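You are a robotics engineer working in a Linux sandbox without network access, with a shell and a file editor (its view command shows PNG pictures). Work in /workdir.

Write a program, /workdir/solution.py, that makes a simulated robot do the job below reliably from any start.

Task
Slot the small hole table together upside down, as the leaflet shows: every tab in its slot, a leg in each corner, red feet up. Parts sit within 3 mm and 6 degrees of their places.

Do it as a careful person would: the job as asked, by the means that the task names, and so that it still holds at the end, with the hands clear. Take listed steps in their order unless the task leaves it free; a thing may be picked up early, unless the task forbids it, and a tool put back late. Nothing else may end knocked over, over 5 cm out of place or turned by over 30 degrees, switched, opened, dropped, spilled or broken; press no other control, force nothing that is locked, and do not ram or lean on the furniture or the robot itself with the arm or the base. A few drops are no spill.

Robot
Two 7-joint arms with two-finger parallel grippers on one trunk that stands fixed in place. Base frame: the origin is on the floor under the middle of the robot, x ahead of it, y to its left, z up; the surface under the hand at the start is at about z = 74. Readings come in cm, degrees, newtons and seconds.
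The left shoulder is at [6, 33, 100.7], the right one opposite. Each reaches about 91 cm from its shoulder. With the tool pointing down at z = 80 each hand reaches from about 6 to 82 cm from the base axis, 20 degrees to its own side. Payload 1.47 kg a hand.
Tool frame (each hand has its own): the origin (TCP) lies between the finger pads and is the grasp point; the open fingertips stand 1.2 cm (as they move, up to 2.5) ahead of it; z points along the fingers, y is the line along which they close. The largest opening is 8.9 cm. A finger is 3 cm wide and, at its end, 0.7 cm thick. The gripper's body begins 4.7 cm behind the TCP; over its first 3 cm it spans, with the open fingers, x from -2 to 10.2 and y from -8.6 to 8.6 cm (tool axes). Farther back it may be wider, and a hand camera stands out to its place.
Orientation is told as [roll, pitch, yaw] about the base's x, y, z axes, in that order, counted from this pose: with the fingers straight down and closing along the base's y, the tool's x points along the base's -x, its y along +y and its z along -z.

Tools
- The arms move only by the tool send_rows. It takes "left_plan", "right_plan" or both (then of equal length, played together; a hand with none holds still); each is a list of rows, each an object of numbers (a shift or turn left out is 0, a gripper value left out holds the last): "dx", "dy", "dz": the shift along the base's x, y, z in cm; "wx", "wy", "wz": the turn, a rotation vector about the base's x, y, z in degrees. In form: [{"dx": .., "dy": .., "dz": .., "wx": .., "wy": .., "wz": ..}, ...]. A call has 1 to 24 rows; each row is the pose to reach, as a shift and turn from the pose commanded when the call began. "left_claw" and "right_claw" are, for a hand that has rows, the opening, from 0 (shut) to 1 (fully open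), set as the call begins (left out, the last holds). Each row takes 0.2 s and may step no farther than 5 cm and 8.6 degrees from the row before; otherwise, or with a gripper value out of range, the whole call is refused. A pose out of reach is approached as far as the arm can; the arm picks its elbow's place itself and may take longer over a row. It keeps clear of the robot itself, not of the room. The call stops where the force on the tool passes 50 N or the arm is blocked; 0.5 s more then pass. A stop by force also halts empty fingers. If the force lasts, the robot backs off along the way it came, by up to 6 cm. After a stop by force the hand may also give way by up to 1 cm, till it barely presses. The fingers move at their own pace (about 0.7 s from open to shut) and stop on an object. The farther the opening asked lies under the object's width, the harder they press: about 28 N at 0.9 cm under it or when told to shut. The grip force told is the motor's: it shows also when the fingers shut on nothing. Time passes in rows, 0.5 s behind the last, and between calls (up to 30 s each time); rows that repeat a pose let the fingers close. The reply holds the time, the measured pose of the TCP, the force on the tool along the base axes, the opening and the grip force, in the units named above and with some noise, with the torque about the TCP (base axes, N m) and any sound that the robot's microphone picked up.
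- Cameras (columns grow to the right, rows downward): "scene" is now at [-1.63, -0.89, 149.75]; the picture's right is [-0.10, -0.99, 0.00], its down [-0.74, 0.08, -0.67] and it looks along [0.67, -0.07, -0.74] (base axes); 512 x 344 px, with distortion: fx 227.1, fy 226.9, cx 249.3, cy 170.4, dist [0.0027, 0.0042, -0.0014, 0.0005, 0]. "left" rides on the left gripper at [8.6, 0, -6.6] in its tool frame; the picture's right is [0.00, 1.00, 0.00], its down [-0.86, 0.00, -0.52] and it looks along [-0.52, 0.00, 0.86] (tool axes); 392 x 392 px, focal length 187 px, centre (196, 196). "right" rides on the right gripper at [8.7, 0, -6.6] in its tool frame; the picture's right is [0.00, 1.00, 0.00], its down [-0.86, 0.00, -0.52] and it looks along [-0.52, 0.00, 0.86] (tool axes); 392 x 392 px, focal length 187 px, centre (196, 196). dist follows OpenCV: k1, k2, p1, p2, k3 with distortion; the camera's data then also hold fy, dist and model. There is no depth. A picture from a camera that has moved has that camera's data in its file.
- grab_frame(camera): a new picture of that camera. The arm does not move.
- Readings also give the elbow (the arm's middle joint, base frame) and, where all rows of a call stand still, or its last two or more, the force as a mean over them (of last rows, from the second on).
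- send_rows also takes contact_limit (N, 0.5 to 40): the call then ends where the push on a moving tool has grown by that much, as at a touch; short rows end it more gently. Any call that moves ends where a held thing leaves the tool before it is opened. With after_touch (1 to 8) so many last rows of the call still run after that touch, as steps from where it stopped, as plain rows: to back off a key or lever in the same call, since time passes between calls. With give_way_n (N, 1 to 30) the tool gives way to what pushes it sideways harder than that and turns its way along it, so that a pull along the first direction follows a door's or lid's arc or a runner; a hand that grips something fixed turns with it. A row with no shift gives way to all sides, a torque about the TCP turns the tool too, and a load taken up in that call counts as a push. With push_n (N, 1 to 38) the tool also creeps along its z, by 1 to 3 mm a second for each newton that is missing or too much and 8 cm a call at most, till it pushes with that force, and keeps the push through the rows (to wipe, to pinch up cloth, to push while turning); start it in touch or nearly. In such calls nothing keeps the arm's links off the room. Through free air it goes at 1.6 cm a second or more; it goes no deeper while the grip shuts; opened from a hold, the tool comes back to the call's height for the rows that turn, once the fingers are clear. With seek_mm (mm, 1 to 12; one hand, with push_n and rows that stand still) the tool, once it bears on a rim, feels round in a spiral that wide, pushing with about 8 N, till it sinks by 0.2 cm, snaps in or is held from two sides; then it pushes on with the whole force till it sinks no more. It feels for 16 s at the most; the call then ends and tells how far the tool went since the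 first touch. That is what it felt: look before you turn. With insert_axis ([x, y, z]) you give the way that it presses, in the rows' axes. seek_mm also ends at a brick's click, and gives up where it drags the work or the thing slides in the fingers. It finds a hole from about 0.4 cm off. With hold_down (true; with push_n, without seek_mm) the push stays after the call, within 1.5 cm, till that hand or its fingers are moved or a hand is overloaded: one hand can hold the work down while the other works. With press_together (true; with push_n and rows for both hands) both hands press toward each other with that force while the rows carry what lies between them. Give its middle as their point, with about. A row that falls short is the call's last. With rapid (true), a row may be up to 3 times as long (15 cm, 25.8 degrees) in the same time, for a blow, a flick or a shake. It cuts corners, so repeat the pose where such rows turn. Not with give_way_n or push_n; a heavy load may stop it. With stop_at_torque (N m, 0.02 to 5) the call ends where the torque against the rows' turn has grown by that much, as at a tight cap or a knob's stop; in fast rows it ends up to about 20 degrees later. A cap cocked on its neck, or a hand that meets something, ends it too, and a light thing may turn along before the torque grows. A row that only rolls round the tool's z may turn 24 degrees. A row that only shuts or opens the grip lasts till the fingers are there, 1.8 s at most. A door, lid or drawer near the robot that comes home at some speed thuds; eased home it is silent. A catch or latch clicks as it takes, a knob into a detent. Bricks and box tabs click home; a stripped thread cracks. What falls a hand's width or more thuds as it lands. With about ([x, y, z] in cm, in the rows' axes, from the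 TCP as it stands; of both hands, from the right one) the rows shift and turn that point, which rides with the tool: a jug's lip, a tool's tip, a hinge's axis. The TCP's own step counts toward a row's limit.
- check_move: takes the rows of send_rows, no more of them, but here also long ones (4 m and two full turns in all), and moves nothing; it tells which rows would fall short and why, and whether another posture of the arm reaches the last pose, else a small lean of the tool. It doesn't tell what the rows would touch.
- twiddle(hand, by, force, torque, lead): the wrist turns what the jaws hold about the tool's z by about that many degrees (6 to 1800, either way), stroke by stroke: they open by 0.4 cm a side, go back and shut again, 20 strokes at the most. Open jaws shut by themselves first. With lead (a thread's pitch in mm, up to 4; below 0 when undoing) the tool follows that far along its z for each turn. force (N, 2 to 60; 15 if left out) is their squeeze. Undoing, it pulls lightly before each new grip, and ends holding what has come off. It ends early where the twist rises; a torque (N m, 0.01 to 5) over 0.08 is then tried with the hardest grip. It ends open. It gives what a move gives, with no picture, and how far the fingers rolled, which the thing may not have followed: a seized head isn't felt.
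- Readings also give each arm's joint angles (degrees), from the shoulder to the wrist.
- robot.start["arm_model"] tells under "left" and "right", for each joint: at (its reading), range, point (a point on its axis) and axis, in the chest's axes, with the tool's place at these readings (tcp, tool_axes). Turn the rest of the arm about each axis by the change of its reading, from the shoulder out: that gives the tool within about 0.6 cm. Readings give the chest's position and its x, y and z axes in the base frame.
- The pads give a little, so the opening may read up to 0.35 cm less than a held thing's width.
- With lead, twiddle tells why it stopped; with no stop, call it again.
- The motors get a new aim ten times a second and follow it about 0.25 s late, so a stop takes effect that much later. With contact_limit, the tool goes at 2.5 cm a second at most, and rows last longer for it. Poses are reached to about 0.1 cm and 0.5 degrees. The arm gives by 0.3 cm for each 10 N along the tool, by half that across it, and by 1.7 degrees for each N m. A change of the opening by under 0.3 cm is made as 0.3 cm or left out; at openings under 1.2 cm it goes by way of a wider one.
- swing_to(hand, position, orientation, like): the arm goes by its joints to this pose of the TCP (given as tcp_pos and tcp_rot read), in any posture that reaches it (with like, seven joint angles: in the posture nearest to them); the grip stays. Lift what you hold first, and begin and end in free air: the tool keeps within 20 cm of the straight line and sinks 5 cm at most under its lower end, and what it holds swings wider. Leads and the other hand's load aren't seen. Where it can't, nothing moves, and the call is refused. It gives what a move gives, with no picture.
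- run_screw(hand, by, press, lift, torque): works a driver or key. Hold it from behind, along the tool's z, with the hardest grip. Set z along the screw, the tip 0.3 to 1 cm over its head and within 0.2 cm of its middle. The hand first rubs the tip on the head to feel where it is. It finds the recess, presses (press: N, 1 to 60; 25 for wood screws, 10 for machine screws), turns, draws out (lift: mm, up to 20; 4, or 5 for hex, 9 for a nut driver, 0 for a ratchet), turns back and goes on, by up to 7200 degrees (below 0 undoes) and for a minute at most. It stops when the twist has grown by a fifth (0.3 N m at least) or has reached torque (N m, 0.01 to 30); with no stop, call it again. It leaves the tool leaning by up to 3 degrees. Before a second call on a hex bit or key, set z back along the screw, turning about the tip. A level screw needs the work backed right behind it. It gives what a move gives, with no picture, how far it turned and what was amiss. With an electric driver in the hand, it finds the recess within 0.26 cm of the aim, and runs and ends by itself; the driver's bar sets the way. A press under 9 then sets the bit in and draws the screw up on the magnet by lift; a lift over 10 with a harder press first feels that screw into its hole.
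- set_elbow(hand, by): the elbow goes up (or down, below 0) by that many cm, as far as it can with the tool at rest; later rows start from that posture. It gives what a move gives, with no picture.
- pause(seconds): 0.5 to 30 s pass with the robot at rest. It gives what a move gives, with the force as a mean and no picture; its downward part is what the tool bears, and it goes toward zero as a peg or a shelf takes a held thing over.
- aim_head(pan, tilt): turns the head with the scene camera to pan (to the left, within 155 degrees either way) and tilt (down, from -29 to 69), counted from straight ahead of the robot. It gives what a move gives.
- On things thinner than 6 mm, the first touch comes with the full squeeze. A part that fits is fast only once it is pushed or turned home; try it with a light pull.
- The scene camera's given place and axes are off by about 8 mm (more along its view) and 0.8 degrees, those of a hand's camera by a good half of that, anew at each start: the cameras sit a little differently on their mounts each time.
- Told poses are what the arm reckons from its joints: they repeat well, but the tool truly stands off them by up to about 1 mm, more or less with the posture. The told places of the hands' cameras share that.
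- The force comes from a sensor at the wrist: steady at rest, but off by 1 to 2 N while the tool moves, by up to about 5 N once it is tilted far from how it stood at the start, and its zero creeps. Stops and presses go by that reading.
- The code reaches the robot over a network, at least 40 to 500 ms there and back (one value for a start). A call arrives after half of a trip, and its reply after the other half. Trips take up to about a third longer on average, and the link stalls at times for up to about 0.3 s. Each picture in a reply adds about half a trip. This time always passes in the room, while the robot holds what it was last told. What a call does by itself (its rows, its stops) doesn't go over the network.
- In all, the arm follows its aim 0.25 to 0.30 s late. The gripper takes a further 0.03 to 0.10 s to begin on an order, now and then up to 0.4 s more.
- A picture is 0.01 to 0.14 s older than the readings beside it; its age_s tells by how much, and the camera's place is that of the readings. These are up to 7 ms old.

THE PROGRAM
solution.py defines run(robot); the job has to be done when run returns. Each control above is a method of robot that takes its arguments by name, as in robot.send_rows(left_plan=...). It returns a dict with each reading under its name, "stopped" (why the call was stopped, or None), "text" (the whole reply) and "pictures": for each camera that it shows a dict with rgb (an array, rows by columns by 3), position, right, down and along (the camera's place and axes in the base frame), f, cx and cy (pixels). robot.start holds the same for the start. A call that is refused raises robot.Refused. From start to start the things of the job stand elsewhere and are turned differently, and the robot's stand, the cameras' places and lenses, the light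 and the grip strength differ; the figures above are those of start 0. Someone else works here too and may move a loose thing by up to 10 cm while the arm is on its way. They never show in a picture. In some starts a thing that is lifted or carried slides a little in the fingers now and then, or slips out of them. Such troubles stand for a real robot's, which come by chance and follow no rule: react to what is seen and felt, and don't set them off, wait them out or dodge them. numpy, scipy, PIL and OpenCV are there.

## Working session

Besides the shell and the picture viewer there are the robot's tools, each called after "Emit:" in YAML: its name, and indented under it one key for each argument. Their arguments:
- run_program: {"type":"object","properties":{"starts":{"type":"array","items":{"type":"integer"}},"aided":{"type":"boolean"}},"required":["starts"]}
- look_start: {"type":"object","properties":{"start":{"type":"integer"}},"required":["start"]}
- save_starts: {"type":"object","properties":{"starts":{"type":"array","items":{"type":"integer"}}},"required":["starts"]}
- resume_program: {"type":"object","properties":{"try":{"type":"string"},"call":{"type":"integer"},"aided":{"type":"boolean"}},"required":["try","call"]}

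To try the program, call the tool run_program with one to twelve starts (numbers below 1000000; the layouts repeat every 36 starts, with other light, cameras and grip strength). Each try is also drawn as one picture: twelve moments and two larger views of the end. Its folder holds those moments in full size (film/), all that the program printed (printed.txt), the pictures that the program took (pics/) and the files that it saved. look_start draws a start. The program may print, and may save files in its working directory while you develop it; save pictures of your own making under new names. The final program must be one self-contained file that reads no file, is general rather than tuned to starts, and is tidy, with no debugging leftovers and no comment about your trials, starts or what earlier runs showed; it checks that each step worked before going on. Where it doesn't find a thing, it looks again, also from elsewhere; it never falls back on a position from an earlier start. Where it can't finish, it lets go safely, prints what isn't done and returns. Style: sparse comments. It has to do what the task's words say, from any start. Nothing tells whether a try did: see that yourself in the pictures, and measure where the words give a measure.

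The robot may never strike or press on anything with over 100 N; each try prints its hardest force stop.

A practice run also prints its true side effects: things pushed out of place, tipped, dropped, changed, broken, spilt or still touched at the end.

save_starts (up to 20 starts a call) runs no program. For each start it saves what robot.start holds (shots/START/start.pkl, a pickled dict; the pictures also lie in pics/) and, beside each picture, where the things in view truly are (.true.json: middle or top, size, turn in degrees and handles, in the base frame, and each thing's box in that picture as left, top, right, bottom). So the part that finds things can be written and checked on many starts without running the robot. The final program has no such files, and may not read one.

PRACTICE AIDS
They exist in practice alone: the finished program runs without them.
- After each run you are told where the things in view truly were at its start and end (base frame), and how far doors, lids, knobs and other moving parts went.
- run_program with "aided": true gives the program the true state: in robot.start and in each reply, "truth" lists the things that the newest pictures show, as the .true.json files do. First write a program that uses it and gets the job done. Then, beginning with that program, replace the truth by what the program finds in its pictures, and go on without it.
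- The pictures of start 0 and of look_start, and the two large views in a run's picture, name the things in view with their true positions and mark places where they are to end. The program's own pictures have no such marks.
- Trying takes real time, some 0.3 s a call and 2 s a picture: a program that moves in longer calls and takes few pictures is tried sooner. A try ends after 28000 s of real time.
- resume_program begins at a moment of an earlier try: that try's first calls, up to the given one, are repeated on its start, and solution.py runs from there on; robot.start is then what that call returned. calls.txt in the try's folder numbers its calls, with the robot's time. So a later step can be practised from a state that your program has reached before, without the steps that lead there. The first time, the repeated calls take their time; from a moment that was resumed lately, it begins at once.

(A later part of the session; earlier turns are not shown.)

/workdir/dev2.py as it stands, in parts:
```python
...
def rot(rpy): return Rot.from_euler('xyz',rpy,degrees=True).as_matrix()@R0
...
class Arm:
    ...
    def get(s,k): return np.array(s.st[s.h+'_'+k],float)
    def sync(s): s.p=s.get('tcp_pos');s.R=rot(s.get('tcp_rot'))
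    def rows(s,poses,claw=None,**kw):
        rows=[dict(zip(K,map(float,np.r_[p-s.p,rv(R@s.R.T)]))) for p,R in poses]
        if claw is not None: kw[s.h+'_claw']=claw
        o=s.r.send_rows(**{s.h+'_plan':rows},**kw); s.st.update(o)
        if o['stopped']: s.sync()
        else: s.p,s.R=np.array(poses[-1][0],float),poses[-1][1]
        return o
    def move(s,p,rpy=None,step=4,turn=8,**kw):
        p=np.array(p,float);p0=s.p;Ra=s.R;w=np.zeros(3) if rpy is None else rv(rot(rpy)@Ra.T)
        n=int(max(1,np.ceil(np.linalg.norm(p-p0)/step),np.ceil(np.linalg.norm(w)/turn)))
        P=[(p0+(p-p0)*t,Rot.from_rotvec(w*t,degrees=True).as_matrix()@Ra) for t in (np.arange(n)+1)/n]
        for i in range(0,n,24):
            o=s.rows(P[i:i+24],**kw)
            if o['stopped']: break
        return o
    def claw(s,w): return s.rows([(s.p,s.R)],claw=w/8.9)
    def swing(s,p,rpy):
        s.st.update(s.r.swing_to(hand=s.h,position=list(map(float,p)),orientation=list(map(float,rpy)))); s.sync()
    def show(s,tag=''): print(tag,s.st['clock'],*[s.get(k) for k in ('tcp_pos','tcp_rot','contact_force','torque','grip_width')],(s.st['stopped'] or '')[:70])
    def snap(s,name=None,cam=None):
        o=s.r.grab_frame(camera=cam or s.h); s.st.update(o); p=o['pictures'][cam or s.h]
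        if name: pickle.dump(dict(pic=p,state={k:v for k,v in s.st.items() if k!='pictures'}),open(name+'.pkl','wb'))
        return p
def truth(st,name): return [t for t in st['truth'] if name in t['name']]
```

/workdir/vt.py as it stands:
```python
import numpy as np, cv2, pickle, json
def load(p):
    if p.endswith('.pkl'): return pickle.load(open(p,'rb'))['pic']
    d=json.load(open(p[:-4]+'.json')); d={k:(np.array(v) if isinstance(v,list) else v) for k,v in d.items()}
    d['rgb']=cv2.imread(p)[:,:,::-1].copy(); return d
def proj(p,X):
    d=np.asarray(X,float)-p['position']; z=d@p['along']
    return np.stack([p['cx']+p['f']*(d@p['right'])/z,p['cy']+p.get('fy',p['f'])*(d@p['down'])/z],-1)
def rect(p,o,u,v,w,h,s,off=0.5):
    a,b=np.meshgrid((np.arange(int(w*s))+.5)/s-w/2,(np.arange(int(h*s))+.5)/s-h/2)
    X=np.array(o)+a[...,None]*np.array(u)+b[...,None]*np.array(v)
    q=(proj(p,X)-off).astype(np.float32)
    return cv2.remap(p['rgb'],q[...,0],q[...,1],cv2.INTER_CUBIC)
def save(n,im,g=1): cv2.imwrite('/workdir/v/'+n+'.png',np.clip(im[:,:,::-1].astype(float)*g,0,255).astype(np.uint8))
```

Emit:
run_program:
  starts: [14]
  aided: true

```text
start 14: the program ran to its end; ended at 64 s after 58 calls; force stops 0; side effects: none; picture: runs/010_start14/film.png
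truly, at the start (base frame, cm): slotted hole plate middle [62.2, 2.9, 74.3], turned -84.0 degrees; long rib middle [62.0, 32.6, 76.9], turned 0.0 degrees; long apron middle [62.0, 29.2, 76.9], turned 0.0 degrees; long rib middle [62.0, 25.8, 76.9], turned 0.0 degrees; long apron middle [62.0, 22.4, 76.9], turned 0.0 degrees; cross rib middle [62.0, -13.4, 76.9], turned 0.0 degrees; short apron middle [62.0, -16.8, 76.9], turned 0.0 degrees; cross rib middle [62.0, -20.2, 76.9], turned 0.0 degrees; short apron middle [62.0, -23.6, 76.9], turned 0.0 degrees; square tube leg middle [45.7, -27.8, 79.5], turned -80.0 degrees; square tube leg middle [61.6, -29.4, 79.5], turned 65.0 degrees; square tube leg middle [45.6, 29.7, 79.5], turned -7.0 degrees; square tube leg middle [44.5, 19.7, 79.5], turned -74.0 degrees; blue plug middle [59.7, 49.3, 74.8], turned -90.0 degrees; blue hose middle [48.5, 54.6, 74.5]; blue plug middle [59.7, 59.7, 74.8], turned -90.0 degrees
truly, at the end (base frame, cm): slotted hole plate middle [50.1, 3.2, 74.3], turned -101.0 degrees; long apron middle [62.0, 22.4, 76.9], turned 0.0 degrees; cross rib middle [62.0, -13.4, 76.9], turned 0.0 degrees; short apron middle [62.0, -16.8, 76.9], turned 0.0 degrees; cross rib middle [62.0, -20.2, 76.9], turned 0.0 degrees; short apron middle [62.0, -23.6, 76.9], turned 0.0 degrees; square tube leg middle [45.7, -27.8, 79.5], turned -80.0 degrees; square tube leg middle [61.6, -29.4, 79.5], turned 65.0 degrees; square tube leg middle [45.6, 29.7, 79.5], turned -7.0 degrees; square tube leg middle [44.5, 20.1, 79.5], turned -76.0 degrees; knurled nut middle [52.6, -53.0, 74.8], turned -90.0 degrees; pipe flange middle [60.4, -52.0, 74.9], turned -90.0 degrees; knurled nut middle [52.6, -60.0, 74.8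], turned -90.0 degrees; branch saddle middle [59.6, -60.0, 75.5], turned -90.0 degrees; stop peg middle [68.6, -52.5, 77.5], turned -90.0 degrees; leaflet middle [90.5, -2.7, 87.3], turned -102.0 degrees
h 24.0 [47.15  1.1  77.4 ] [  0.   29.9 169.1] [-0.5 -0.4  3.6] [0.06 0.05 0.03] 4.25 
drag 25.4 [46.62  1.13 77.41] [  0.   30.1 169.1] [ 2.1 -0.1  3.5] [ 0.06 -0.01 -0.06] 4.25 
drag 26.9 [45.81  1.13 77.4 ] [  0.   30.1 169.1] [ 2.3 -0.3  3.1] [ 0.03  0.05 -0.01] 4.25 
drag 28.3 [45.06  1.12 77.41] [  0.   30.  169.2] [2.6 0.6 4.8] [ 0.05 -0.06 -0.01] 4.29 
drag 29.7 [44.35  1.17 77.4 ] [  0.   30.1 169.1] [ 3.  -0.2  4. ] [ 0.05 -0.01 -0.05] 4.25 
   plate [50.1, 3.2, 74.3] -101.0
touch 34.6 [48.07  3.57 76.41] [  0.   29.7 168.9] [0.  0.  0.8] [0.06 0.06 0.03] 8.89 stopped in row 1 (left hand): the force on the tool changed by as much
[-0.21  0.02  0.13]
push 35.4 [48.1   3.54 76.41] [  0.   29.7 168.9] [-0.8  0.7  4.7] [0.09 0.1  0.02] 8.89 
drag 36.8 [48.53  3.55 76.41] [  0.   29.6 168.9] [-2.5  0.7  5.1] [0.07 0.13 0.03] 8.91 
drag 38.2 [49.06  3.55 76.41] [  0.   29.6 168.9] [-2.2  0.8  4.7] [0.03 0.12 0.  ] 8.91 
drag 39.6 [49.56  3.53 76.39] [  0.   29.6 168.9] [-2.2  1.1  4.4] [ 0.    0.06 -0.01] 8.89 
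drag 41.1 [50.05  3.53 76.4 ] [  0.   29.7 168.9] [-2.2  0.4  4.4] [0.1  0.08 0.05] 8.89 
   plate [50.1, 3.2, 74.3] -101.0
touch 45.7 [48.33  3.48 76.4 ] [  0.   30.1 168.9] [ 0.7 -0.1  0.4] [0.   0.08 0.  ] 8.89 stopped in row 1 (left hand): the force on the tool changed by as much
[ 0.05 -0.07  0.12]
push 46.5 [48.36  3.51 76.4 ] [  0.   30.3 168.9] [-0.2 -0.8  4.1] [0.08 0.1  0.04] 8.91 
drag 48.0 [48.37  3.28 76.39] [ -0.2  30.2 168.9] [-0.3  2.8  5. ] [ 0.11  0.07 -0.06] 8.91 
drag 49.4 [48.42  2.74 76.37] [ -0.4  30.1 168.9] [-0.7  2.9  5.2] [ 0.13  0.04 -0.01] 8.91 
drag 50.8 [48.42  2.22 76.38] [ -0.4  30.1 168.8] [-0.7  3.1  6.1] [0.18 0.09 0.  ] 8.91 
drag 52.2 [48.43  1.8  76.36] [ -0.5  30.1 168.8] [-0.7  3.3  5.6] [ 0.14  0.1  -0.03] 8.95 
   plate [50.1, 3.2, 74.3] -101.0
touch 56.7 [48.23  3.36 76.44] [  0.5  29.8 169.3] [ 0.4  0.  -0.1] [-0.02  0.04 -0.01] 8.89 stopped in row 1 (left hand): the force on the tool changed by as much
[-0.05 -0.19  0.16]
push 57.5 [48.25  3.36 76.41] [  0.3  29.8 169.2] [1.2 1.8 3.8] [ 0.19  0.04 -0.02] 8.89 
drag 59.0 [48.19  3.27 76.4 ] [  0.   30.  167.3] [-0.7  0.1  4.3] [0.2  0.1  0.09] 8.91 
drag 60.4 [48.17  3.23 76.4 ] [ -0.1  30.  165.1] [-0.2  1.1  3.7] [-0.03  0.11  0.  ] 8.89 
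drag 61.8 [48.14  3.3  76.41] [  0.3  29.9 163.2] [-1.1  0.7  4. ] [0.2  0.07 0.07] 8.91 
drag 63.2 [48.21  3.29 76.39] [  0.2  30.  161.4] [-0.7  0.7  4.7] [0.16 0.13 0.06] 8.91 
   plate [50.1, 3.2, 74.3] -101.0
```

```bash
cd /workdir; cat $(ls -d runs/* | tail -1)/printed.txt | head -14 | cut -c1-130
```

```text
   plate [62.2, 2.9, 74.3] -84.0
touch 11.8 [60.34  2.71 76.38] [  -0.2   30.  -173.9] [0.3 0.  0.4] [0.04 0.03 0.01] 8.89 stopped in row 1 (left hand): the force 
[-0.02  0.    0.1 ]
push 12.6 [60.35  2.66 76.38] [  -0.3   30.1 -174. ] [-0.6  0.2  3.2] [0.17 0.1  0.04] 8.89 
drag 14.2 [59.73  2.67 76.41] [  -0.1   30.3 -174. ] [2.4 0.5 3. ] [ 0.04  0.02 -0.07] 8.89 
drag 15.6 [58.98  2.7  76.42] [   0.    30.2 -173.9] [2.1 0.3 3.2] [0.04 0.06 0.02] 8.89 
drag 17.0 [58.2   2.74 76.41] [   0.    30.3 -173.9] [2.1 0.5 3.1] [0.01 0.   0.  ] 8.89 
drag 18.4 [57.47  2.71 76.41] [   0.    30.3 -173.9] [2.7 0.4 3.5] [-0.01  0.03 -0.01] 8.89 
   plate [50.1, 3.2, 74.3] -101.0
touch 23.2 [47.14  1.1  77.4 ] [  0.   29.8 169.1] [0.  0.4 0.7] [-0.04  0.07 -0.04] 4.25 stopped in row 1 (left hand): the force 
[-0.19 -0.09  0.28]
push 24.0 [47.15  1.1  77.4 ] [  0.   29.9 169.1] [-0.5 -0.4  3.6] [0.06 0.05 0.03] 4.25 
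drag 25.4 [46.62  1.13 77.41] [  0.   30.1 169.1] [ 2.1 -0.1  3.5] [ 0.06 -0.01 -0.06] 4.25 
drag 26.9 [45.81  1.13 77.4 ] [  0.   30.1 169.1] [ 2.3 -0.3  3.1] [ 0.03  0.05 -0.01] 4.25 
```

```bash
cd /workdir; ls runs/010_start14 runs/010_start14/pics runs/010_start14/film | tr '\n' ' '; python3 -c "
from vt import *
import glob
f=sorted(glob.glob('runs/010_start14/hook*.pkl'),key=lambda s:int(s.split('hook')[1][:-4]))
for x in f[:2]:
    d=pickle.load(open(x,'rb'));print(x,[(t['centre'],t['yaw']) for t in d['state']['truth'] if 'hole plate' in t['name']])
save('a',np.hstack([load(x)['rgb'] for x in f[:3]]),1.5)
"
```

```text
runs/010_start14: calls.txt film film.png hook10.pkl hook21.pkl hook33.pkl hook44.pkl hook55.pkl pics printed.txt solution.py  runs/010_start14/film: 00_0s.png 01_6s.png 02_12s.png 03_20s.png 04_31s.png 05_31s.png 06_42s.png 07_42s.png 08_53s.png 09_59s.png 10_64s.png 11_64s.png  runs/010_start14/pics: 000_left.json 000_left.png 000_right.json 000_right.png 000_scene.json 000_scene.png 004_scene.json 004_scene.png 007_left.json 007_left.png 017_scene.json 017_scene.png 020_left.json 020_left.png 030_scene.json 030_scene.png 033_left.json 033_left.png 043_scene.json 043_scene.png 046_left.json 046_left.png 056_scene.json 056_scene.png 059_left.json 059_left.png 069_scene.json 069_scene.png runs/010_start14/hook10.pkl [([53.7, 3.0, 74.3], -86.0)]
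runs/010_start14/hook21.pkl [([50.1, 3.2, 74.3], -101.0)]
```

View /workdir/v/a.png

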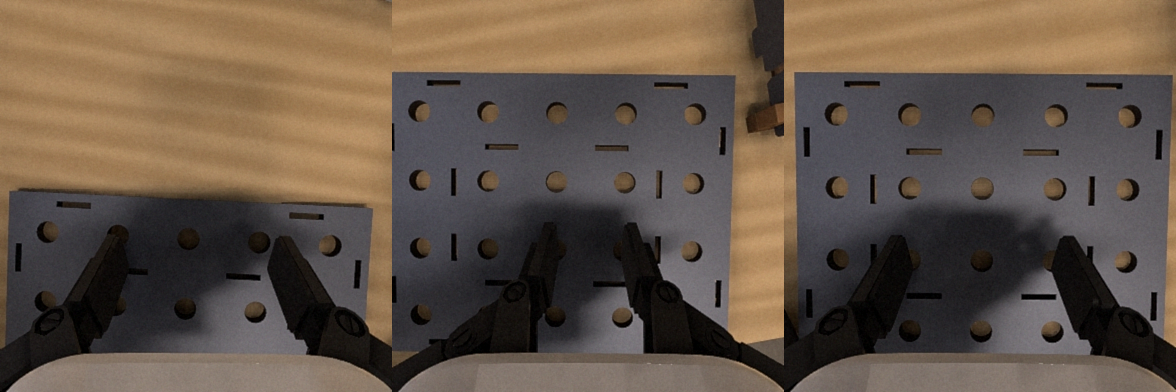

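```bash
cd /workdir; cat dev2.py > solution.py; cat >> solution.py <<'E'
def run(robot):
    st=dict(robot.start); a=Arm(robot,'left',st); b=Arm(robot,'right',st)
    b.move([40,-40,105])
    a.swing([52,10,98],[0,0,180])
    def pl():
        a.snap(cam='scene'); t=truth(st,'hole plate')[0]; print('   plate',t['centre'],t['yaw']); return np.array(t['centre']),t['yaw']
    c,yaw=pl()
    a.move([c[0],c[1],82],[0,0,180]);a.move([c[0],c[1],81],[0,0,180]);a.r.pause(seconds=3); c,yaw=pl()
    for grip,mv in [(0,[-3,0,0]),(1,[-3,0,0]),(1,[3,0,0]),(1,[0,-2,0]),(1,[0,0,-10]),(0,[0,0,10]),(0,[3,0,0])]:
        opening,tip=7.3,1.75
        A=Rot.from_euler('z',yaw,degrees=True).as_matrix(); hole=c+A@[0,-5,.3]
        rpy=[0,30,yaw+270]; R=rot(rpy); p=hole-R@[-1.5,0,tip]+A@[0,-.1,0]
        a.move(p+[0,0,3],rpy,claw=opening/8.9); a.move(p+[0,0,1])
        a.move(p-[0,0,1],contact_limit=4); a.show('touch'); print(a.get('tcp_pos')-p)
        a.move(a.p-[0,0,.25]); a.show('push'); q=a.p.copy();Rq=a.R
        if grip: a.claw(4.5); a.show('grip')
        for k in range(1,4):
            P=[(q+np.r_[mv[:2],0]*t/3,Rot.from_euler('z',mv[2]*t/3,degrees=True).as_matrix()@Rq) for t in k-1+np.arange(1,5)/4]
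            a.rows(P); a.show('drag')
        a.claw(7.3)
        a.sync(); a.move([a.p[0],a.p[1],84]); c,yaw=pl()
E
```

```text
(no output)
```

Emit:
run_program:
  starts: [14]
  aided: true

```text
start 14: the program ran to its end; ended at 100 s after 81 calls; force stops 0; side effects: none; picture: runs/011_start14/film.png
truly, at the start (base frame, cm): slotted hole plate middle [62.2, 2.9, 74.3], turned -84.0 degrees; long rib middle [62.0, 32.6, 76.9], turned 0.0 degrees; long apron middle [62.0, 29.2, 76.9], turned 0.0 degrees; long rib middle [62.0, 25.8, 76.9], turned 0.0 degrees; long apron middle [62.0, 22.4, 76.9], turned 0.0 degrees; cross rib middle [62.0, -13.4, 76.9], turned 0.0 degrees; short apron middle [62.0, -16.8, 76.9], turned 0.0 degrees; cross rib middle [62.0, -20.2, 76.9], turned 0.0 degrees; short apron middle [62.0, -23.6, 76.9], turned 0.0 degrees; square tube leg middle [45.7, -27.8, 79.5], turned -80.0 degrees; square tube leg middle [61.6, -29.4, 79.5], turned 65.0 degrees; square tube leg middle [45.6, 29.7, 79.5], turned -7.0 degrees; square tube leg middle [44.5, 19.7, 79.5], turned -74.0 degrees; blue plug middle [59.7, 49.3, 74.8], turned -90.0 degrees; blue hose middle [48.5, 54.6, 74.5]; blue plug middle [59.7, 59.7, 74.8], turned -90.0 degrees
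truly, at the end (base frame, cm): slotted hole plate middle [60.7, 1.9, 74.3], turned -82.0 degrees; long rib middle [62.0, 32.6, 76.9], turned 0.0 degrees; long apron middle [62.0, 29.2, 76.9], turned 0.0 degrees; long rib middle [62.0, 25.8, 76.9], turned 0.0 degrees; long apron middle [62.0, 22.4, 76.9], turned 0.0 degrees; cross rib middle [62.0, -13.4, 76.9], turned 0.0 degrees; short apron middle [62.0, -16.8, 76.9], turned 0.0 degrees; cross rib middle [62.0, -20.2, 76.9], turned 0.0 degrees; short apron middle [62.0, -23.6, 76.9], turned 0.0 degrees; square tube leg middle [45.7, -27.8, 79.5], turned -80.0 degrees; square tube leg middle [61.6, -29.4, 79.5], turned 65.0 degrees; square tube leg middle [45.6, 29.7, 79.5], turned -7.0 degrees; square tube leg middle [44.5, 19.7, 79.5], turned -74.0 degrees; leaflet middle [90.5, -2.7, 87.3], turned -102.0 degrees; knurled nut middle [52.6, -53.0, 74.8], turned -90.0 degrees; pipe flange middle [60.4, -52.0, 74.9], turned -90.0 degrees
  1.5] [-0.05  0.06 -0.07] 7.28 stopped in row 1 (left hand): the force on the tool changed by as much
[ 0.    0.2  -0.09]
push 56.5 [54.58  2.66 76.74] [  -0.5   29.9 -173.5] [-1.   0.7  2.7] [-0.16 -0.01 -0.06] 7.33 
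grip 57.8 [54.43  2.52 77.12] [  -0.2   29.7 -173.4] [-6.8  1.5 11.6] [0.02 0.28 0.06] 5.52 
drag 59.2 [54.59  2.35 77.08] [  -0.2   29.8 -173. ] [-4.9  7.4  9.6] [-0.46  0.11 -0.33] 5.52 
drag 60.6 [54.71  2.04 77.09] [  -0.2   29.9 -172.7] [-6.1 11.2 15.3] [-0.12  0.19  0.11] 5.52 
drag 62.0 [54.86  1.31 77.1 ] [  -0.4   30.1 -172.5] [-4.   9.7 13. ] [0.06 0.15 0.35] 5.52 
   plate [59.7, 2.0, 74.3] -82.0
touch 67.7 [54.81  0.8  76.93] [  -0.4   29.9 -172.9] [0.  0.3 1. ] [-0.07  0.03 -0.04] 7.28 stopped in row 1 (left hand): the force on the tool changed by as much
[-0.26 -0.55  0.06]
push 68.5 [54.84  0.71 76.88] [  -0.2   30.  -172.8] [1.3 0.4 3.5] [-0.15  0.01  0.02] 7.28 
grip 69.8 [54.83  0.84 77.33] [  -0.9   29.5 -172.8] [-5.1  4.2 13.4] [0.48 0.25 0.09] 4.69 
drag 71.7 [54.93  0.63 77.33] [  -0.3   29.9 -176. ] [-1.8  1.  11.1] [0.24 0.16 0.18] 4.6 
drag 73.1 [55.06  0.64 77.31] [   0.1   30.4 -178.7] [ 2.3 -0.2  8. ] [ 0.12 -0.03  0.22] 4.55 
drag 75.1 [55.19  0.76 77.33] [ -0.2  30.4 177.9] [2.6 0.9 8.8] [-0.02 -0.01  0.12] 4.51 
   plate [59.7, 2.0, 74.3] -82.0
touch 81.2 [54.65  1.35 76.89] [   0.    29.3 -172.8] [ 0.  -0.1  1. ] [0.02 0.06 0.01] 7.28 stopped in row 1 (left hand): the force on the tool changed by as much
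[-0.42  0.    0.02]
push 82.0 [54.72  1.31 76.87] [   0.    29.4 -172.8] [-1.1  0.   5.4] [0.08 0.12 0.04] 7.33 
drag 83.4 [54.87  1.38 76.89] [  -0.2   29.6 -169.8] [2.  0.4 4.5] [ 0.21  0.06 -0.05] 7.33 
drag 84.8 [54.87  1.42 76.88] [  -0.1   29.6 -166.2] [2.1 0.9 4.8] [ 0.18  0.06 -0.07] 7.33 
drag 86.3 [54.75  1.33 76.88] [  -0.1   29.6 -163.1] [-1.2  0.1  5.5] [-0.02  0.07 -0.1 ] 7.33 
   plate [59.7, 2.0, 74.3] -82.0
touch 91.8 [55.04  1.41 76.74] [   0.3   29.5 -171.3] [0.1 0.  0.4] [0.03 0.02 0.  ] 7.28 stopped in row 1 (left hand): the force on the tool changed by as much
[-0.03  0.06 -0.13]
push 92.6 [55.05  1.38 76.73] [   0.3   29.6 -171.2] [-1.1  0.5  3.8] [-0.04  0.06 -0.03] 7.33 
drag 94.5 [55.62  1.15 76.9 ] [   0.1   29.2 -171.8] [-9.4  1.1  8.4] [-0.03  0.25 -0.08] 7.0 
drag 96.5 [57.05  1.31 76.87] [   0.6   29.7 -171.3] [-1.  -0.7  7.3] [-0.05  0.1  -0.04] 7.33 
drag 98.5 [58.    1.3  76.83] [   0.5   29.8 -171.7] [-1.7 -0.3  6.1] [ 0.    0.13 -0.01] 7.37 
   plate [60.7, 1.9, 74.3] -82.0
```

```bash
cd /workdir; cat $(ls -d runs/* | tail -1)/printed.txt | head -32 | cut -c1-110
```

```text
   plate [62.2, 2.9, 74.3] -84.0
   plate [62.2, 2.9, 74.3] -84.0
touch 18.5 [57.52  2.33 76.72] [   0.    30.3 -174. ] [0.  0.3 1.1] [-0.02  0.02 -0.06] 7.28 stopped in row 1 
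[-0.03 -0.08 -0.15]
push 19.3 [57.54  2.3  76.7 ] [   0.1   30.4 -174. ] [-1.2  0.9  5.3] [ 0.02  0.05 -0.07] 7.37 
drag 20.8 [57.04  2.44 76.85] [   0.2   31.1 -174. ] [8.3 0.  3.7] [ 0.03 -0.13 -0.1 ] 7.28 
drag 22.2 [55.9   2.35 76.88] [   0.    30.8 -174. ] [3.5 0.6 7.2] [ 0.15 -0.01 -0.12] 7.33 
drag 23.6 [54.83  2.41 76.88] [   0.    30.9 -174. ] [4.1 0.7 6.7] [ 0.13  0.   -0.11] 7.33 
   plate [61.6, 3.0, 74.3] -84.0
touch 28.8 [56.64  2.38 76.89] [  -0.1   29.3 -173.9] [-0.1  0.1  0.9] [-0.03  0.03 -0.01] 7.28 stopped in row
[-0.31 -0.13  0.02]
push 29.6 [56.65  2.4  76.89] [   0.    29.4 -173.9] [-0.3 -0.4  3.4] [-0.02  0.05  0.  ] 7.33 
grip 30.6 [56.68  2.38 77.11] [   0.    29.4 -173.7] [-2.6  1.   8.2] [-0.18  0.05 -0.2 ] 5.52 
drag 32.1 [56.23  2.46 77.09] [   0.2   30.2 -173.7] [ 8.4 -0.8  4.9] [ 0.43 -0.13  0.2 ] 5.52 
drag 33.5 [55.26  2.54 77.11] [   0.2   30.2 -173.6] [9.4 0.1 3.7] [-0.06 -0.16 -0.14] 5.52 
drag 34.9 [54.26  2.53 77.1 ] [   0.2   30.2 -173.5] [ 8.2 -0.4  5.1] [ 0.5  -0.12  0.21] 5.52 
   plate [59.2, 3.1, 74.3] -83.0
touch 40.6 [53.99  2.39 76.88] [  -0.1   29.2 -173.6] [-0.3  0.4  0.9] [-0.05  0.04 -0.04] 7.28 stopped in row
[-0.57 -0.14  0.01]
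push 41.4 [54.01  2.39 76.87] [   0.    29.3 -173.5] [-1.   0.4  5.4] [ 0.01  0.12 -0.01] 7.33 
grip 43.3 [54.08  2.19 77.34] [   0.4   29.5 -173.2] [-1.1  0.3 11.7] [0.03 0.1  0.02] 4.55 
drag 45.4 [54.93  2.14 77.3 ] [   0.1   29.1 -173.5] [-4.2 -0.5 10.7] [-0.11  0.2  -0.04] 4.31 
drag 47.4 [55.81  2.2  77.22] [  -0.1   29.3 -173.5] [-4.7  0.2 10.3] [-0.01  0.18  0.01] 4.29 
drag 49.5 [56.97  2.32 77.09] [   0.3   29.3 -172.9] [-0.3 -0.3  7.4] [-0.1   0.05 -0.05] 4.75 
   plate [59.2, 3.1, 74.3] -83.0
touch 55.7 [54.56  2.73 76.78] [  -0.7   29.8 -173.6] [-1.1  0.6  1.5] [-0.05  0.06 -0.07] 7.28 stopped in row
[ 0.    0.2  -0.09]
push 56.5 [54.58  2.66 76.74] [  -0.5   29.9 -173.5] [-1.   0.7  2.7] [-0.16 -0.01 -0.06] 7.33 
grip 57.8 [54.43  2.52 77.12] [  -0.2   29.7 -173.4] [-6.8  1.5 11.6] [0.02 0.28 0.06] 5.52 
drag 59.2 [54.59  2.35 77.08] [  -0.2   29.8 -173. ] [-4.9  7.4  9.6] [-0.46  0.11 -0.33] 5.52 
drag 60.6 [54.71  2.04 77.09] [  -0.2   29.9 -172.7] [-6.1 11.2 15.3] [-0.12  0.19  0.11] 5.52 
drag 62.0 [54.86  1.31 77.1 ] [  -0.4   30.1 -172.5] [-4.   9.7 13. ] [0.06 0.15 0.35] 5.52 
```

```bash
cd /workdir; cat dev2.py > solution.py; cat >> solution.py <<'E'
def run(robot):
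    st=dict(robot.start); a=Arm(robot,'left',st); b=Arm(robot,'right',st)
    b.move([40,-45,105]); a.swing([50,28,100],[0,0,180]); a.snap(cam='scene'); a.snap()
    S=sorted([t for t in st['truth'] if t['name'].startswith('long')],key=lambda t:t['centre'][1])
    pc=np.array(truth(st,'hole plate')[0]['centre']); pc[0]=min(pc[0],58)
    for t in S:
        c=np.array(t['centre'])
        def rel(tag,o):
            ts=[u for u in st['truth'] if u['name']==t['name']]
            if not ts: print(tag,'unseen'); return
            u=min(ts,key=lambda u:np.linalg.norm(u['centre']-a.get('tcp_pos')))
            R=rot(a.get('tcp_rot')); r=R.T@(u['centre']-a.get('tcp_pos'))
            print(tag,t['name'],st['clock'],r,u['yaw'],u['tilt'],u['foot_top_z'],a.get('grip_width'),a.get('grip_force'),(o['stopped'] or '')[:60])
            return o['stopped']
        a.sync();a.move([c[0],c[1],90],[0,0,180],claw=.25); a.snap(); a.move([c[0],c[1],79.5],contact_limit=8); o=a.claw(0); rel('grip',o)
        if rel('lift',a.move([c[0],c[1],92],step=2)): a.claw(2.2); a.move([c[0],c[1],92]); continue
        for tag,p,r in [('over',[pc[0],pc[1],92],[0,0,90]),('down',[pc[0],pc[1],81],None),('wait',[pc[0],pc[1],80.9],None),('up',[pc[0],pc[1],92],None),('back',[c[0],c[1],92],[0,0,180]),('near',[c[0],c[1],83],None)]:
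            if tag=='wait': st.update(robot.pause(seconds=8))
            if rel(tag,a.move(p,r,step=2.5,turn=6)): a.snap(cam='scene'); print('LOST',[ (u['centre'],u['yaw'],u['tilt']) for u in truth(st,t['name'])]); return
        a.move([c[0],c[1],79.5],contact_limit=6); a.claw(2.2); a.sync(); a.move([c[0],c[1],92])
E
```

```text
(no output)
```

Emit:
run_program:
  starts: [2,15,18,27,30,51,39,41,42,43,48,49]
  aided: true

```text
start 2: the program ran to its end; ended at 163 s after 64 calls; force stops 0; side effects: none; picture: runs/012_start2/film.png
truly, at the start (base frame, cm): slotted hole plate middle [54.7, 6.8, 74.3], turned -91.0 degrees; long rib middle [57.0, 32.6, 76.9], turned 0.0 degrees; long apron middle [57.0, 29.2, 76.9], turned 0.0 degrees; long rib middle [57.0, 25.8, 76.9], turned 0.0 degrees; long apron middle [57.0, 22.4, 76.9], turned 0.0 degrees; cross rib middle [57.0, -13.4, 76.9], turned 0.0 degrees; short apron middle [57.0, -16.8, 76.9], turned 0.0 degrees; cross rib middle [57.0, -20.2, 76.9], turned 0.0 degrees; short apron middle [57.0, -23.6, 76.9], turned 0.0 degrees; square tube leg middle [71.4, -32.5, 79.5], turned -6.0 degrees; square tube leg middle [38.3, -8.7, 79.5], turned 50.0 degrees; square tube leg middle [39.4, 23.1, 79.5], turned -42.0 degrees; square tube leg middle [38.0, 3.9, 79.5], turned -76.0 degrees; blue plug middle [54.7, 49.3, 74.8], turned -90.0 degrees; blue hose middle [43.5, 54.5, 74.5]; knurled nut middle [47.6, -53.0, 74.8], turned -90.0 degrees
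truly, at the end (base frame, cm): slotted hole plate middle [54.7, 6.8, 74.3], turned -91.0 degrees; long rib middle [57.0, 32.7, 76.9], turned 0.0 degrees; long apron middle [57.0, 29.2, 76.9], turned 0.0 degrees; long rib middle [57.0, 25.8, 76.9], turned 0.0 degrees; long apron middle [57.0, 22.4, 76.9], turned 0.0 degrees; cross rib middle [57.0, -13.4, 76.9], turned 0.0 degrees; short apron middle [57.0, -16.8, 76.9], turned 0.0 degrees; cross rib middle [57.0, -20.2, 76.9], turned 0.0 degrees; short apron middle [57.0, -23.6, 76.9], turned 0.0 degrees; square tube leg middle [71.4, -32.5, 79.5], turned -6.0 degrees; square tube leg middle [38.3, -8.7, 79.5], turned 50.0 degrees; square tube leg middle [39.4, 23.1, 79.5], turned -42.0 degrees; square tube leg middle [38.0, 3.9, 79.5], turned -76.0 degrees; blue plug middle [54.7, 49.3, 74.8], turned -90.0 degrees; blue hose middle [43.5, 54.5, 74.5]; knurled nut middle [47.6, -53.0, 74.8], turned -90.0 degrees
grip long apron 15.9 [-0.02  0.02  2.6 ] 0.0 0 [74.4, 79.4] 0.41 23.1 
lift long apron 18.1 [-0.03 -0.04  2.54] 0.0 0 [86.9, 92.0] 0.41 23.3 
over long apron 21.9 [ 0.02 -0.01  2.62] -90.0 0 [86.9, 92.0] 0.41 23.2 
down long apron 23.8 [0.01 0.1  2.58] -90.0 0 [75.9, 80.9] 0.41 23.0 
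wait long apron 33.5 [0.03 0.03 2.6 ] -90.0 0 [75.7, 80.8] 0.41 23.2 
up long apron 35.4 [0.03 0.07 2.64] -90.0 0 [86.9, 92.0] 0.41 23.0 
back long apron 39.2 [-0.03 -0.05  2.56] 0.0 0 [86.9, 91.9] 0.41 22.7 
near long apron 40.9 [-0.04 -0.01  2.62] 0.0 0 [77.9, 82.9] 0.41 23.3 
grip long rib 54.0 [-0.    0.01  2.61] 0.0 0 [74.4, 79.4] 0.41 23.8 
lift long rib 56.2 [ 0.02 -0.02  2.56] 0.0 0 [86.9, 91.9] 0.41 22.9 
over long rib 60.1 [0.04 0.01 2.66] -90.0 0 [86.9, 92.0] 0.41 23.5 
down long rib 61.9 [-0.01 -0.01  2.59] -90.0 0 [75.9, 80.9] 0.41 22.8 
wait long rib 71.7 [ 0.01 -0.03  2.61] -90.0 0 [75.8, 80.8] 0.41 23.0 
up long rib 73.5 [0.   0.07 2.59] -90.0 0 [87.0, 92.0] 0.41 23.4 
back long rib 77.5 [0.   0.01 2.64] 0.0 0 [86.9, 92.0] 0.41 23.2 
near long rib 79.1 [-0.03 -0.02  2.61] 0.0 1 [77.9, 82.9] 0.41 23.6 
grip long apron 93.5 [-0.03  0.06  2.55] 0.0 0 [74.4, 79.4] 0.41 23.2 
lift long apron 95.8 [-0.03 -0.    2.6 ] 0.0 0 [86.9, 91.9] 0.41 23.2 
over long apron 99.8 [-0.05  0.02  2.49] -90.0 0 [86.9, 92.0] 0.41 23.4 
down long apron 101.7 [-0.05  0.07  2.52] -90.0 0 [75.9, 80.9] 0.41 23.4 
wait long apron 111.5 [-0.01  0.06  2.55] -90.0 0 [75.8, 80.8] 0.41 23.4 
up long apron 113.3 [-0.05  0.08  2.59] -90.0 1 [86.9, 92.0] 0.41 23.0 
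back long apron 117.4 [-0.1   0.05  2.52] 0.0 1 [86.9, 91.9] 0.41 23.1 
near long apron 119.0 [-0.1  -0.03  2.49] 0.0 1 [77.9, 83.0] 0.41 23.5 
grip long rib 132.1 [-0.05  0.02  2.59] 0.0 0 [74.4, 79.4] 0.41 23.1 
lift long rib 134.3 [-0.05  0.02  2.6 ] 0.0 0 [86.9, 91.9] 0.41 23.1 
over long rib 138.3 [-0.01  0.1   2.62] -90.0 0 [86.8, 91.8] 0.41 23.7 
down long rib 140.2 [-0.02  0.05  2.6 ] -90.0 0 [75.9, 80.9] 0.41 23.5 
wait long rib 150.0 [-0.05  0.04  2.54] -90.0 0 [75.8, 80.8] 0.41 22.7 
up long rib 151.8 [-0.07 -0.01  2.57] -90.0 0 [86.9, 91.9] 0.41 22.6 
back long rib 155.9 [-0.09 -0.04  2.57] 0.0 0 [86.9, 91.9] 0.41 23.0 
near long rib 157.6 [-0.12  0.04  2.64] 0.0 0 [77.8, 82.8] 0.41 23.4

start 15: the program ran to its end; ended at 36 s after 16 calls; force stops 0; side effects: none; picture: runs/012_start15/film.png
truly, at the start (base frame, cm): slotted hole plate middle [58.8, 16.7, 74.3], turned -94.0 degrees; long rib middle [57.0, 42.6, 76.9], turned 0.0 degrees; long apron middle [57.0, 39.2, 76.9], turned 0.0 degrees; long rib middle [57.0, 35.8, 76.9], turned 0.0 degrees; long apron middle [57.0, 32.4, 76.9], turned 0.0 degrees; cross rib middle [57.0, -3.4, 76.9], turned 0.0 degrees; short apron middle [57.0, -6.8, 76.9], turned 0.0 degrees; cross rib middle [57.0, -10.2, 76.9], turned 0.0 degrees; short apron middle [57.0, -13.6, 76.9], turned 0.0 degrees; square tube leg middle [41.6, 6.6, 79.5], turned -33.0 degrees; square tube leg middle [39.6, -5.0, 79.5], turned -32.0 degrees; square tube leg middle [39.4, 29.8, 79.5], turned 174.0 degrees; square tube leg middle [43.2, 15.4, 79.5], turned -37.0 degrees; blue plug middle [54.7, 59.3, 74.8], turned -90.0 degrees; blue hose middle [43.5, 64.5, 74.5]
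truly, at the end (base frame, cm): slotted hole plate middle [58.8, 16.7, 74.3], turned -94.0 degrees; long rib middle [57.0, 42.6, 76.9], turned 0.0 degrees; long apron middle [57.0, 39.2, 76.9], turned 0.0 degrees; long rib middle [57.0, 35.8, 76.9], turned 0.0 degrees; long apron middle [55.3, 18.9, 74.8], turned -74.0 degrees; cross rib middle [57.0, -3.4, 76.9], turned 0.0 degrees; short apron middle [57.0, -6.8, 76.9], turned 0.0 degrees; cross rib middle [57.0, -10.2, 76.9], turned 0.0 degrees; short apron middle [57.0, -13.6, 76.9], turned 0.0 degrees; square tube leg middle [41.6, 6.6, 79.5], turned -33.0 degrees; square tube leg middle [39.6, -5.0, 79.5], turned -32.0 degrees; square tube leg middle [39.4, 29.8, 79.5], turned 174.0 degrees; square tube leg middle [43.2, 15.4, 79.5], turned -37.0 degrees; leaflet middle [86.3, 16.8, 87.3], turned -97.0 degrees; knurled nut middle [47.6, -43.0, 74.8], turned -90.0 degrees; knurled nut middle [47.6, -50.0, 74.8], turned -90.0 degrees
grip long apron 15.1 [-0.01  0.    2.64] 0.0 0 [74.4, 79.4] 0.39 26.5 
lift long apron 17.2 [-0.03  0.    2.68] 0.0 0 [86.9, 92.0] 0.39 26.0 
over long apron 20.9 [-0.   -0.04  2.65] -90.0 0 [86.8, 91.8] 0.39 26.8 
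down long apron 22.6 [-0.03 -0.    2.63] -90.0 0 [75.8, 81.0] 0.39 26.4 
wait long apron 32.1 [ 0.01 -0.01  2.63] -90.0 0 [75.7, 80.8] 0.39 26.4 
up long apron 33.8 [ 0.07 -0.02  2.66] -90.0 0 [86.8, 92.0] 0.39 25.9 
back long apron 35.4 [ 1.38  3.59 17.2 ] -74.0 90 [74.6, 75.0] 0.0 22.6 stopped in row 6 (left hand): the held thing left the tool; 
LOST [([57.0, 39.2, 76.9], 0.0, 0), ([55.3, 18.9, 74.8], -74.0, 90)]

start 18: the program ran to its end; ended at 166 s after 64 calls; force stops 0; side effects: none; picture: runs/012_start18/film.png
truly, at the start (base frame, cm): slotted hole plate middle [57.3, 3.6, 74.3], turned 107.0 degrees; long rib middle [57.0, 32.6, 76.9], turned 0.0 degrees; long apron middle [57.0, 29.2, 76.9], turned 0.0 degrees; long rib middle [57.0, 25.8, 76.9], turned 0.0 degrees; long apron middle [57.0, 22.4, 76.9], turned 0.0 degrees; cross rib middle [57.0, -13.4, 76.9], turned 0.0 degrees; short apron middle [57.0, -16.8, 76.9], turned 0.0 degrees; cross rib middle [57.0, -20.2, 76.9], turned 0.0 degrees; short apron middle [57.0, -23.6, 76.9], turned 0.0 degrees; square tube leg middle [52.2, -30.9, 79.5], turned 61.0 degrees; square tube leg middle [73.4, -34.2, 79.5], turned -43.0 degrees; square tube leg middle [38.5, 6.5, 79.5], turned -89.0 degrees; square tube leg middle [39.4, -15.8, 79.5], turned 175.0 degrees; blue plug middle [54.7, 49.3, 74.8], turned -90.0 degrees
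truly, at the end (base frame, cm): slotted hole plate middle [57.3, 3.6, 74.3], turned 107.0 degrees; long rib middle [57.0, 32.6, 76.9], turned 0.0 degrees; long apron middle [57.0, 29.2, 76.9], turned 0.0 degrees; long rib middle [57.0, 25.8, 76.9], turned 0.0 degrees; long apron middle [57.2, 22.4, 76.9], turned 0.0 degrees; cross rib middle [57.0, -13.4, 76.9], turned 0.0 degrees; short apron middle [57.0, -16.8, 76.9], turned 0.0 degrees; cross rib middle [57.0, -20.2, 76.9], turned 0.0 degrees; short apron middle [57.0, -23.6, 76.9], turned 0.0 degrees; square tube leg middle [52.2, -30.9, 79.5], turned 61.0 degrees; square tube leg middle [73.4, -34.2, 79.5], turned -43.0 degrees; square tube leg middle [38.5, 6.5, 79.5], turned -89.0 degrees; square tube leg middle [39.4, -15.8, 79.5], turned 175.0 degrees; blue plug middle [54.7, 49.3, 74.8], turned -90.0 degrees; blue hose middle [43.5, 54.5, 74.5]; knurled nut middle [47.6, -53.0, 74.8], turned -90.0 degrees
grip long apron 16.6 [ 0.05 -0.02  2.57] 0.0 0 [74.4, 79.4] 0.41 26.3 
lift long apron 18.9 [ 0.03 -0.04  2.58] 0.0 0 [86.9, 91.9] 0.41 26.6 
over long apron 22.7 [0.01 0.04 2.6 ] -90.0 0 [86.8, 91.8] 0.41 26.1 
down long apron 24.7 [0.04 0.04 2.61] -90.0 0 [75.8, 80.9] 0.41 26.0 
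wait long apron 34.6 [-0.04  0.02  2.53] -90.0 0 [75.8, 80.8] 0.41 26.1 
up long apron 36.4 [-0.03 -0.04  2.61] -90.0 0 [86.9, 91.9] 0.41 25.8 
back long apron 40.3 [ 0.07 -0.07  2.52] 0.0 0 [86.9, 92.0] 0.41 26.0 
near long apron 42.0 [-0.01 -0.02  2.6 ] 0.0 0 [77.9, 83.0] 0.41 25.8 
grip long rib 56.5 [-0.06 -0.01  2.64] 0.0 0 [74.4, 79.4] 0.41 26.2 
lift long rib 58.8 [-0.07 -0.02  2.62] 0.0 0 [86.8, 91.9] 0.41 25.8 
over long rib 62.6 [-0.08 -0.05  2.66] -90.0 0 [86.8, 91.8] 0.41 25.8 
down long rib 64.5 [-0.04  0.06  2.58] -90.0 0 [75.8, 80.9] 0.41 26.5 
wait long rib 74.4 [-0.12  0.    2.6 ] -90.0 0 [75.7, 80.8] 0.41 25.9 
up long rib 76.3 [-0.04 -0.    2.62] -90.0 0 [86.9, 91.9] 0.41 26.7 
back long rib 80.2 [-0.06  0.02  2.66] 0.0 0 [86.7, 91.9] 0.41 25.8 
near long rib 81.8 [-0.05 -0.02  2.65] 0.0 0 [77.8, 83.0] 0.41 25.6 
grip long apron 95.4 [-0.04 -0.03  2.58] 0.0 0 [74.4, 79.4] 0.41 26.3 
lift long apron 97.7 [-0.04 -0.03  2.61] 0.0 0 [86.9, 91.9] 0.41 26.1 
over long apron 101.5 [-0.02 -0.03  2.58] -90.0 0 [86.9, 91.9] 0.41 26.2 
down long apron 103.4 [-0.11  0.03  2.59] -90.0 0 [75.9, 80.9] 0.41 26.3 
wait long apron 113.3 [-0.04  0.04  2.56] -90.0 0 [75.7, 80.8] 0.41 25.6 
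up long apron 115.2 [-0.12  0.03  2.63] -90.0 0 [86.9, 92.0] 0.41 25.8 
back long apron 119.1 [-0.06  0.01  2.57] 0.0 0 [86.9, 91.9] 0.41 26.0 
near long apron 120.7 [-0.01 -0.    2.59] 0.0 0 [77.9, 82.9] 0.41 25.9 
grip long rib 135.6 [0.02 0.02 2.62] 0.0 0 [74.4, 79.4] 0.41 26.2 
lift long rib 137.8 [ 0.04 -0.05  2.64] 0.0 0 [86.9, 91.9] 0.41 26.0 
over long rib 141.7 [-0.01  0.02  2.62] -90.0 0 [86.9, 92.0] 0.41 26.1 
down long rib 143.6 [-0.01  0.03  2.65] -90.0 0 [75.8, 80.9] 0.41 25.7 
wait long rib 153.5 [-0.01  0.01  2.58] -90.0 0 [75.7, 80.8] 0.41 25.9 
up long rib 155.3 [-0.01 -0.    2.6 ] -90.0 0 [86.8, 91.9] 0.41 25.7 
back long rib 159.2 [ 0.01 -0.02  2.57] 0.0 0 [86.8, 91.9] 0.41 26.0 
near long rib 160.9 [-0.01  0.03  2.65] 0.0 0 [77.9, 82.9] 0.41 25.9

start 27: the program ran to its end; ended at 155 s after 64 calls; force stops 0; side effects: none; picture: runs/012_start27/film.png
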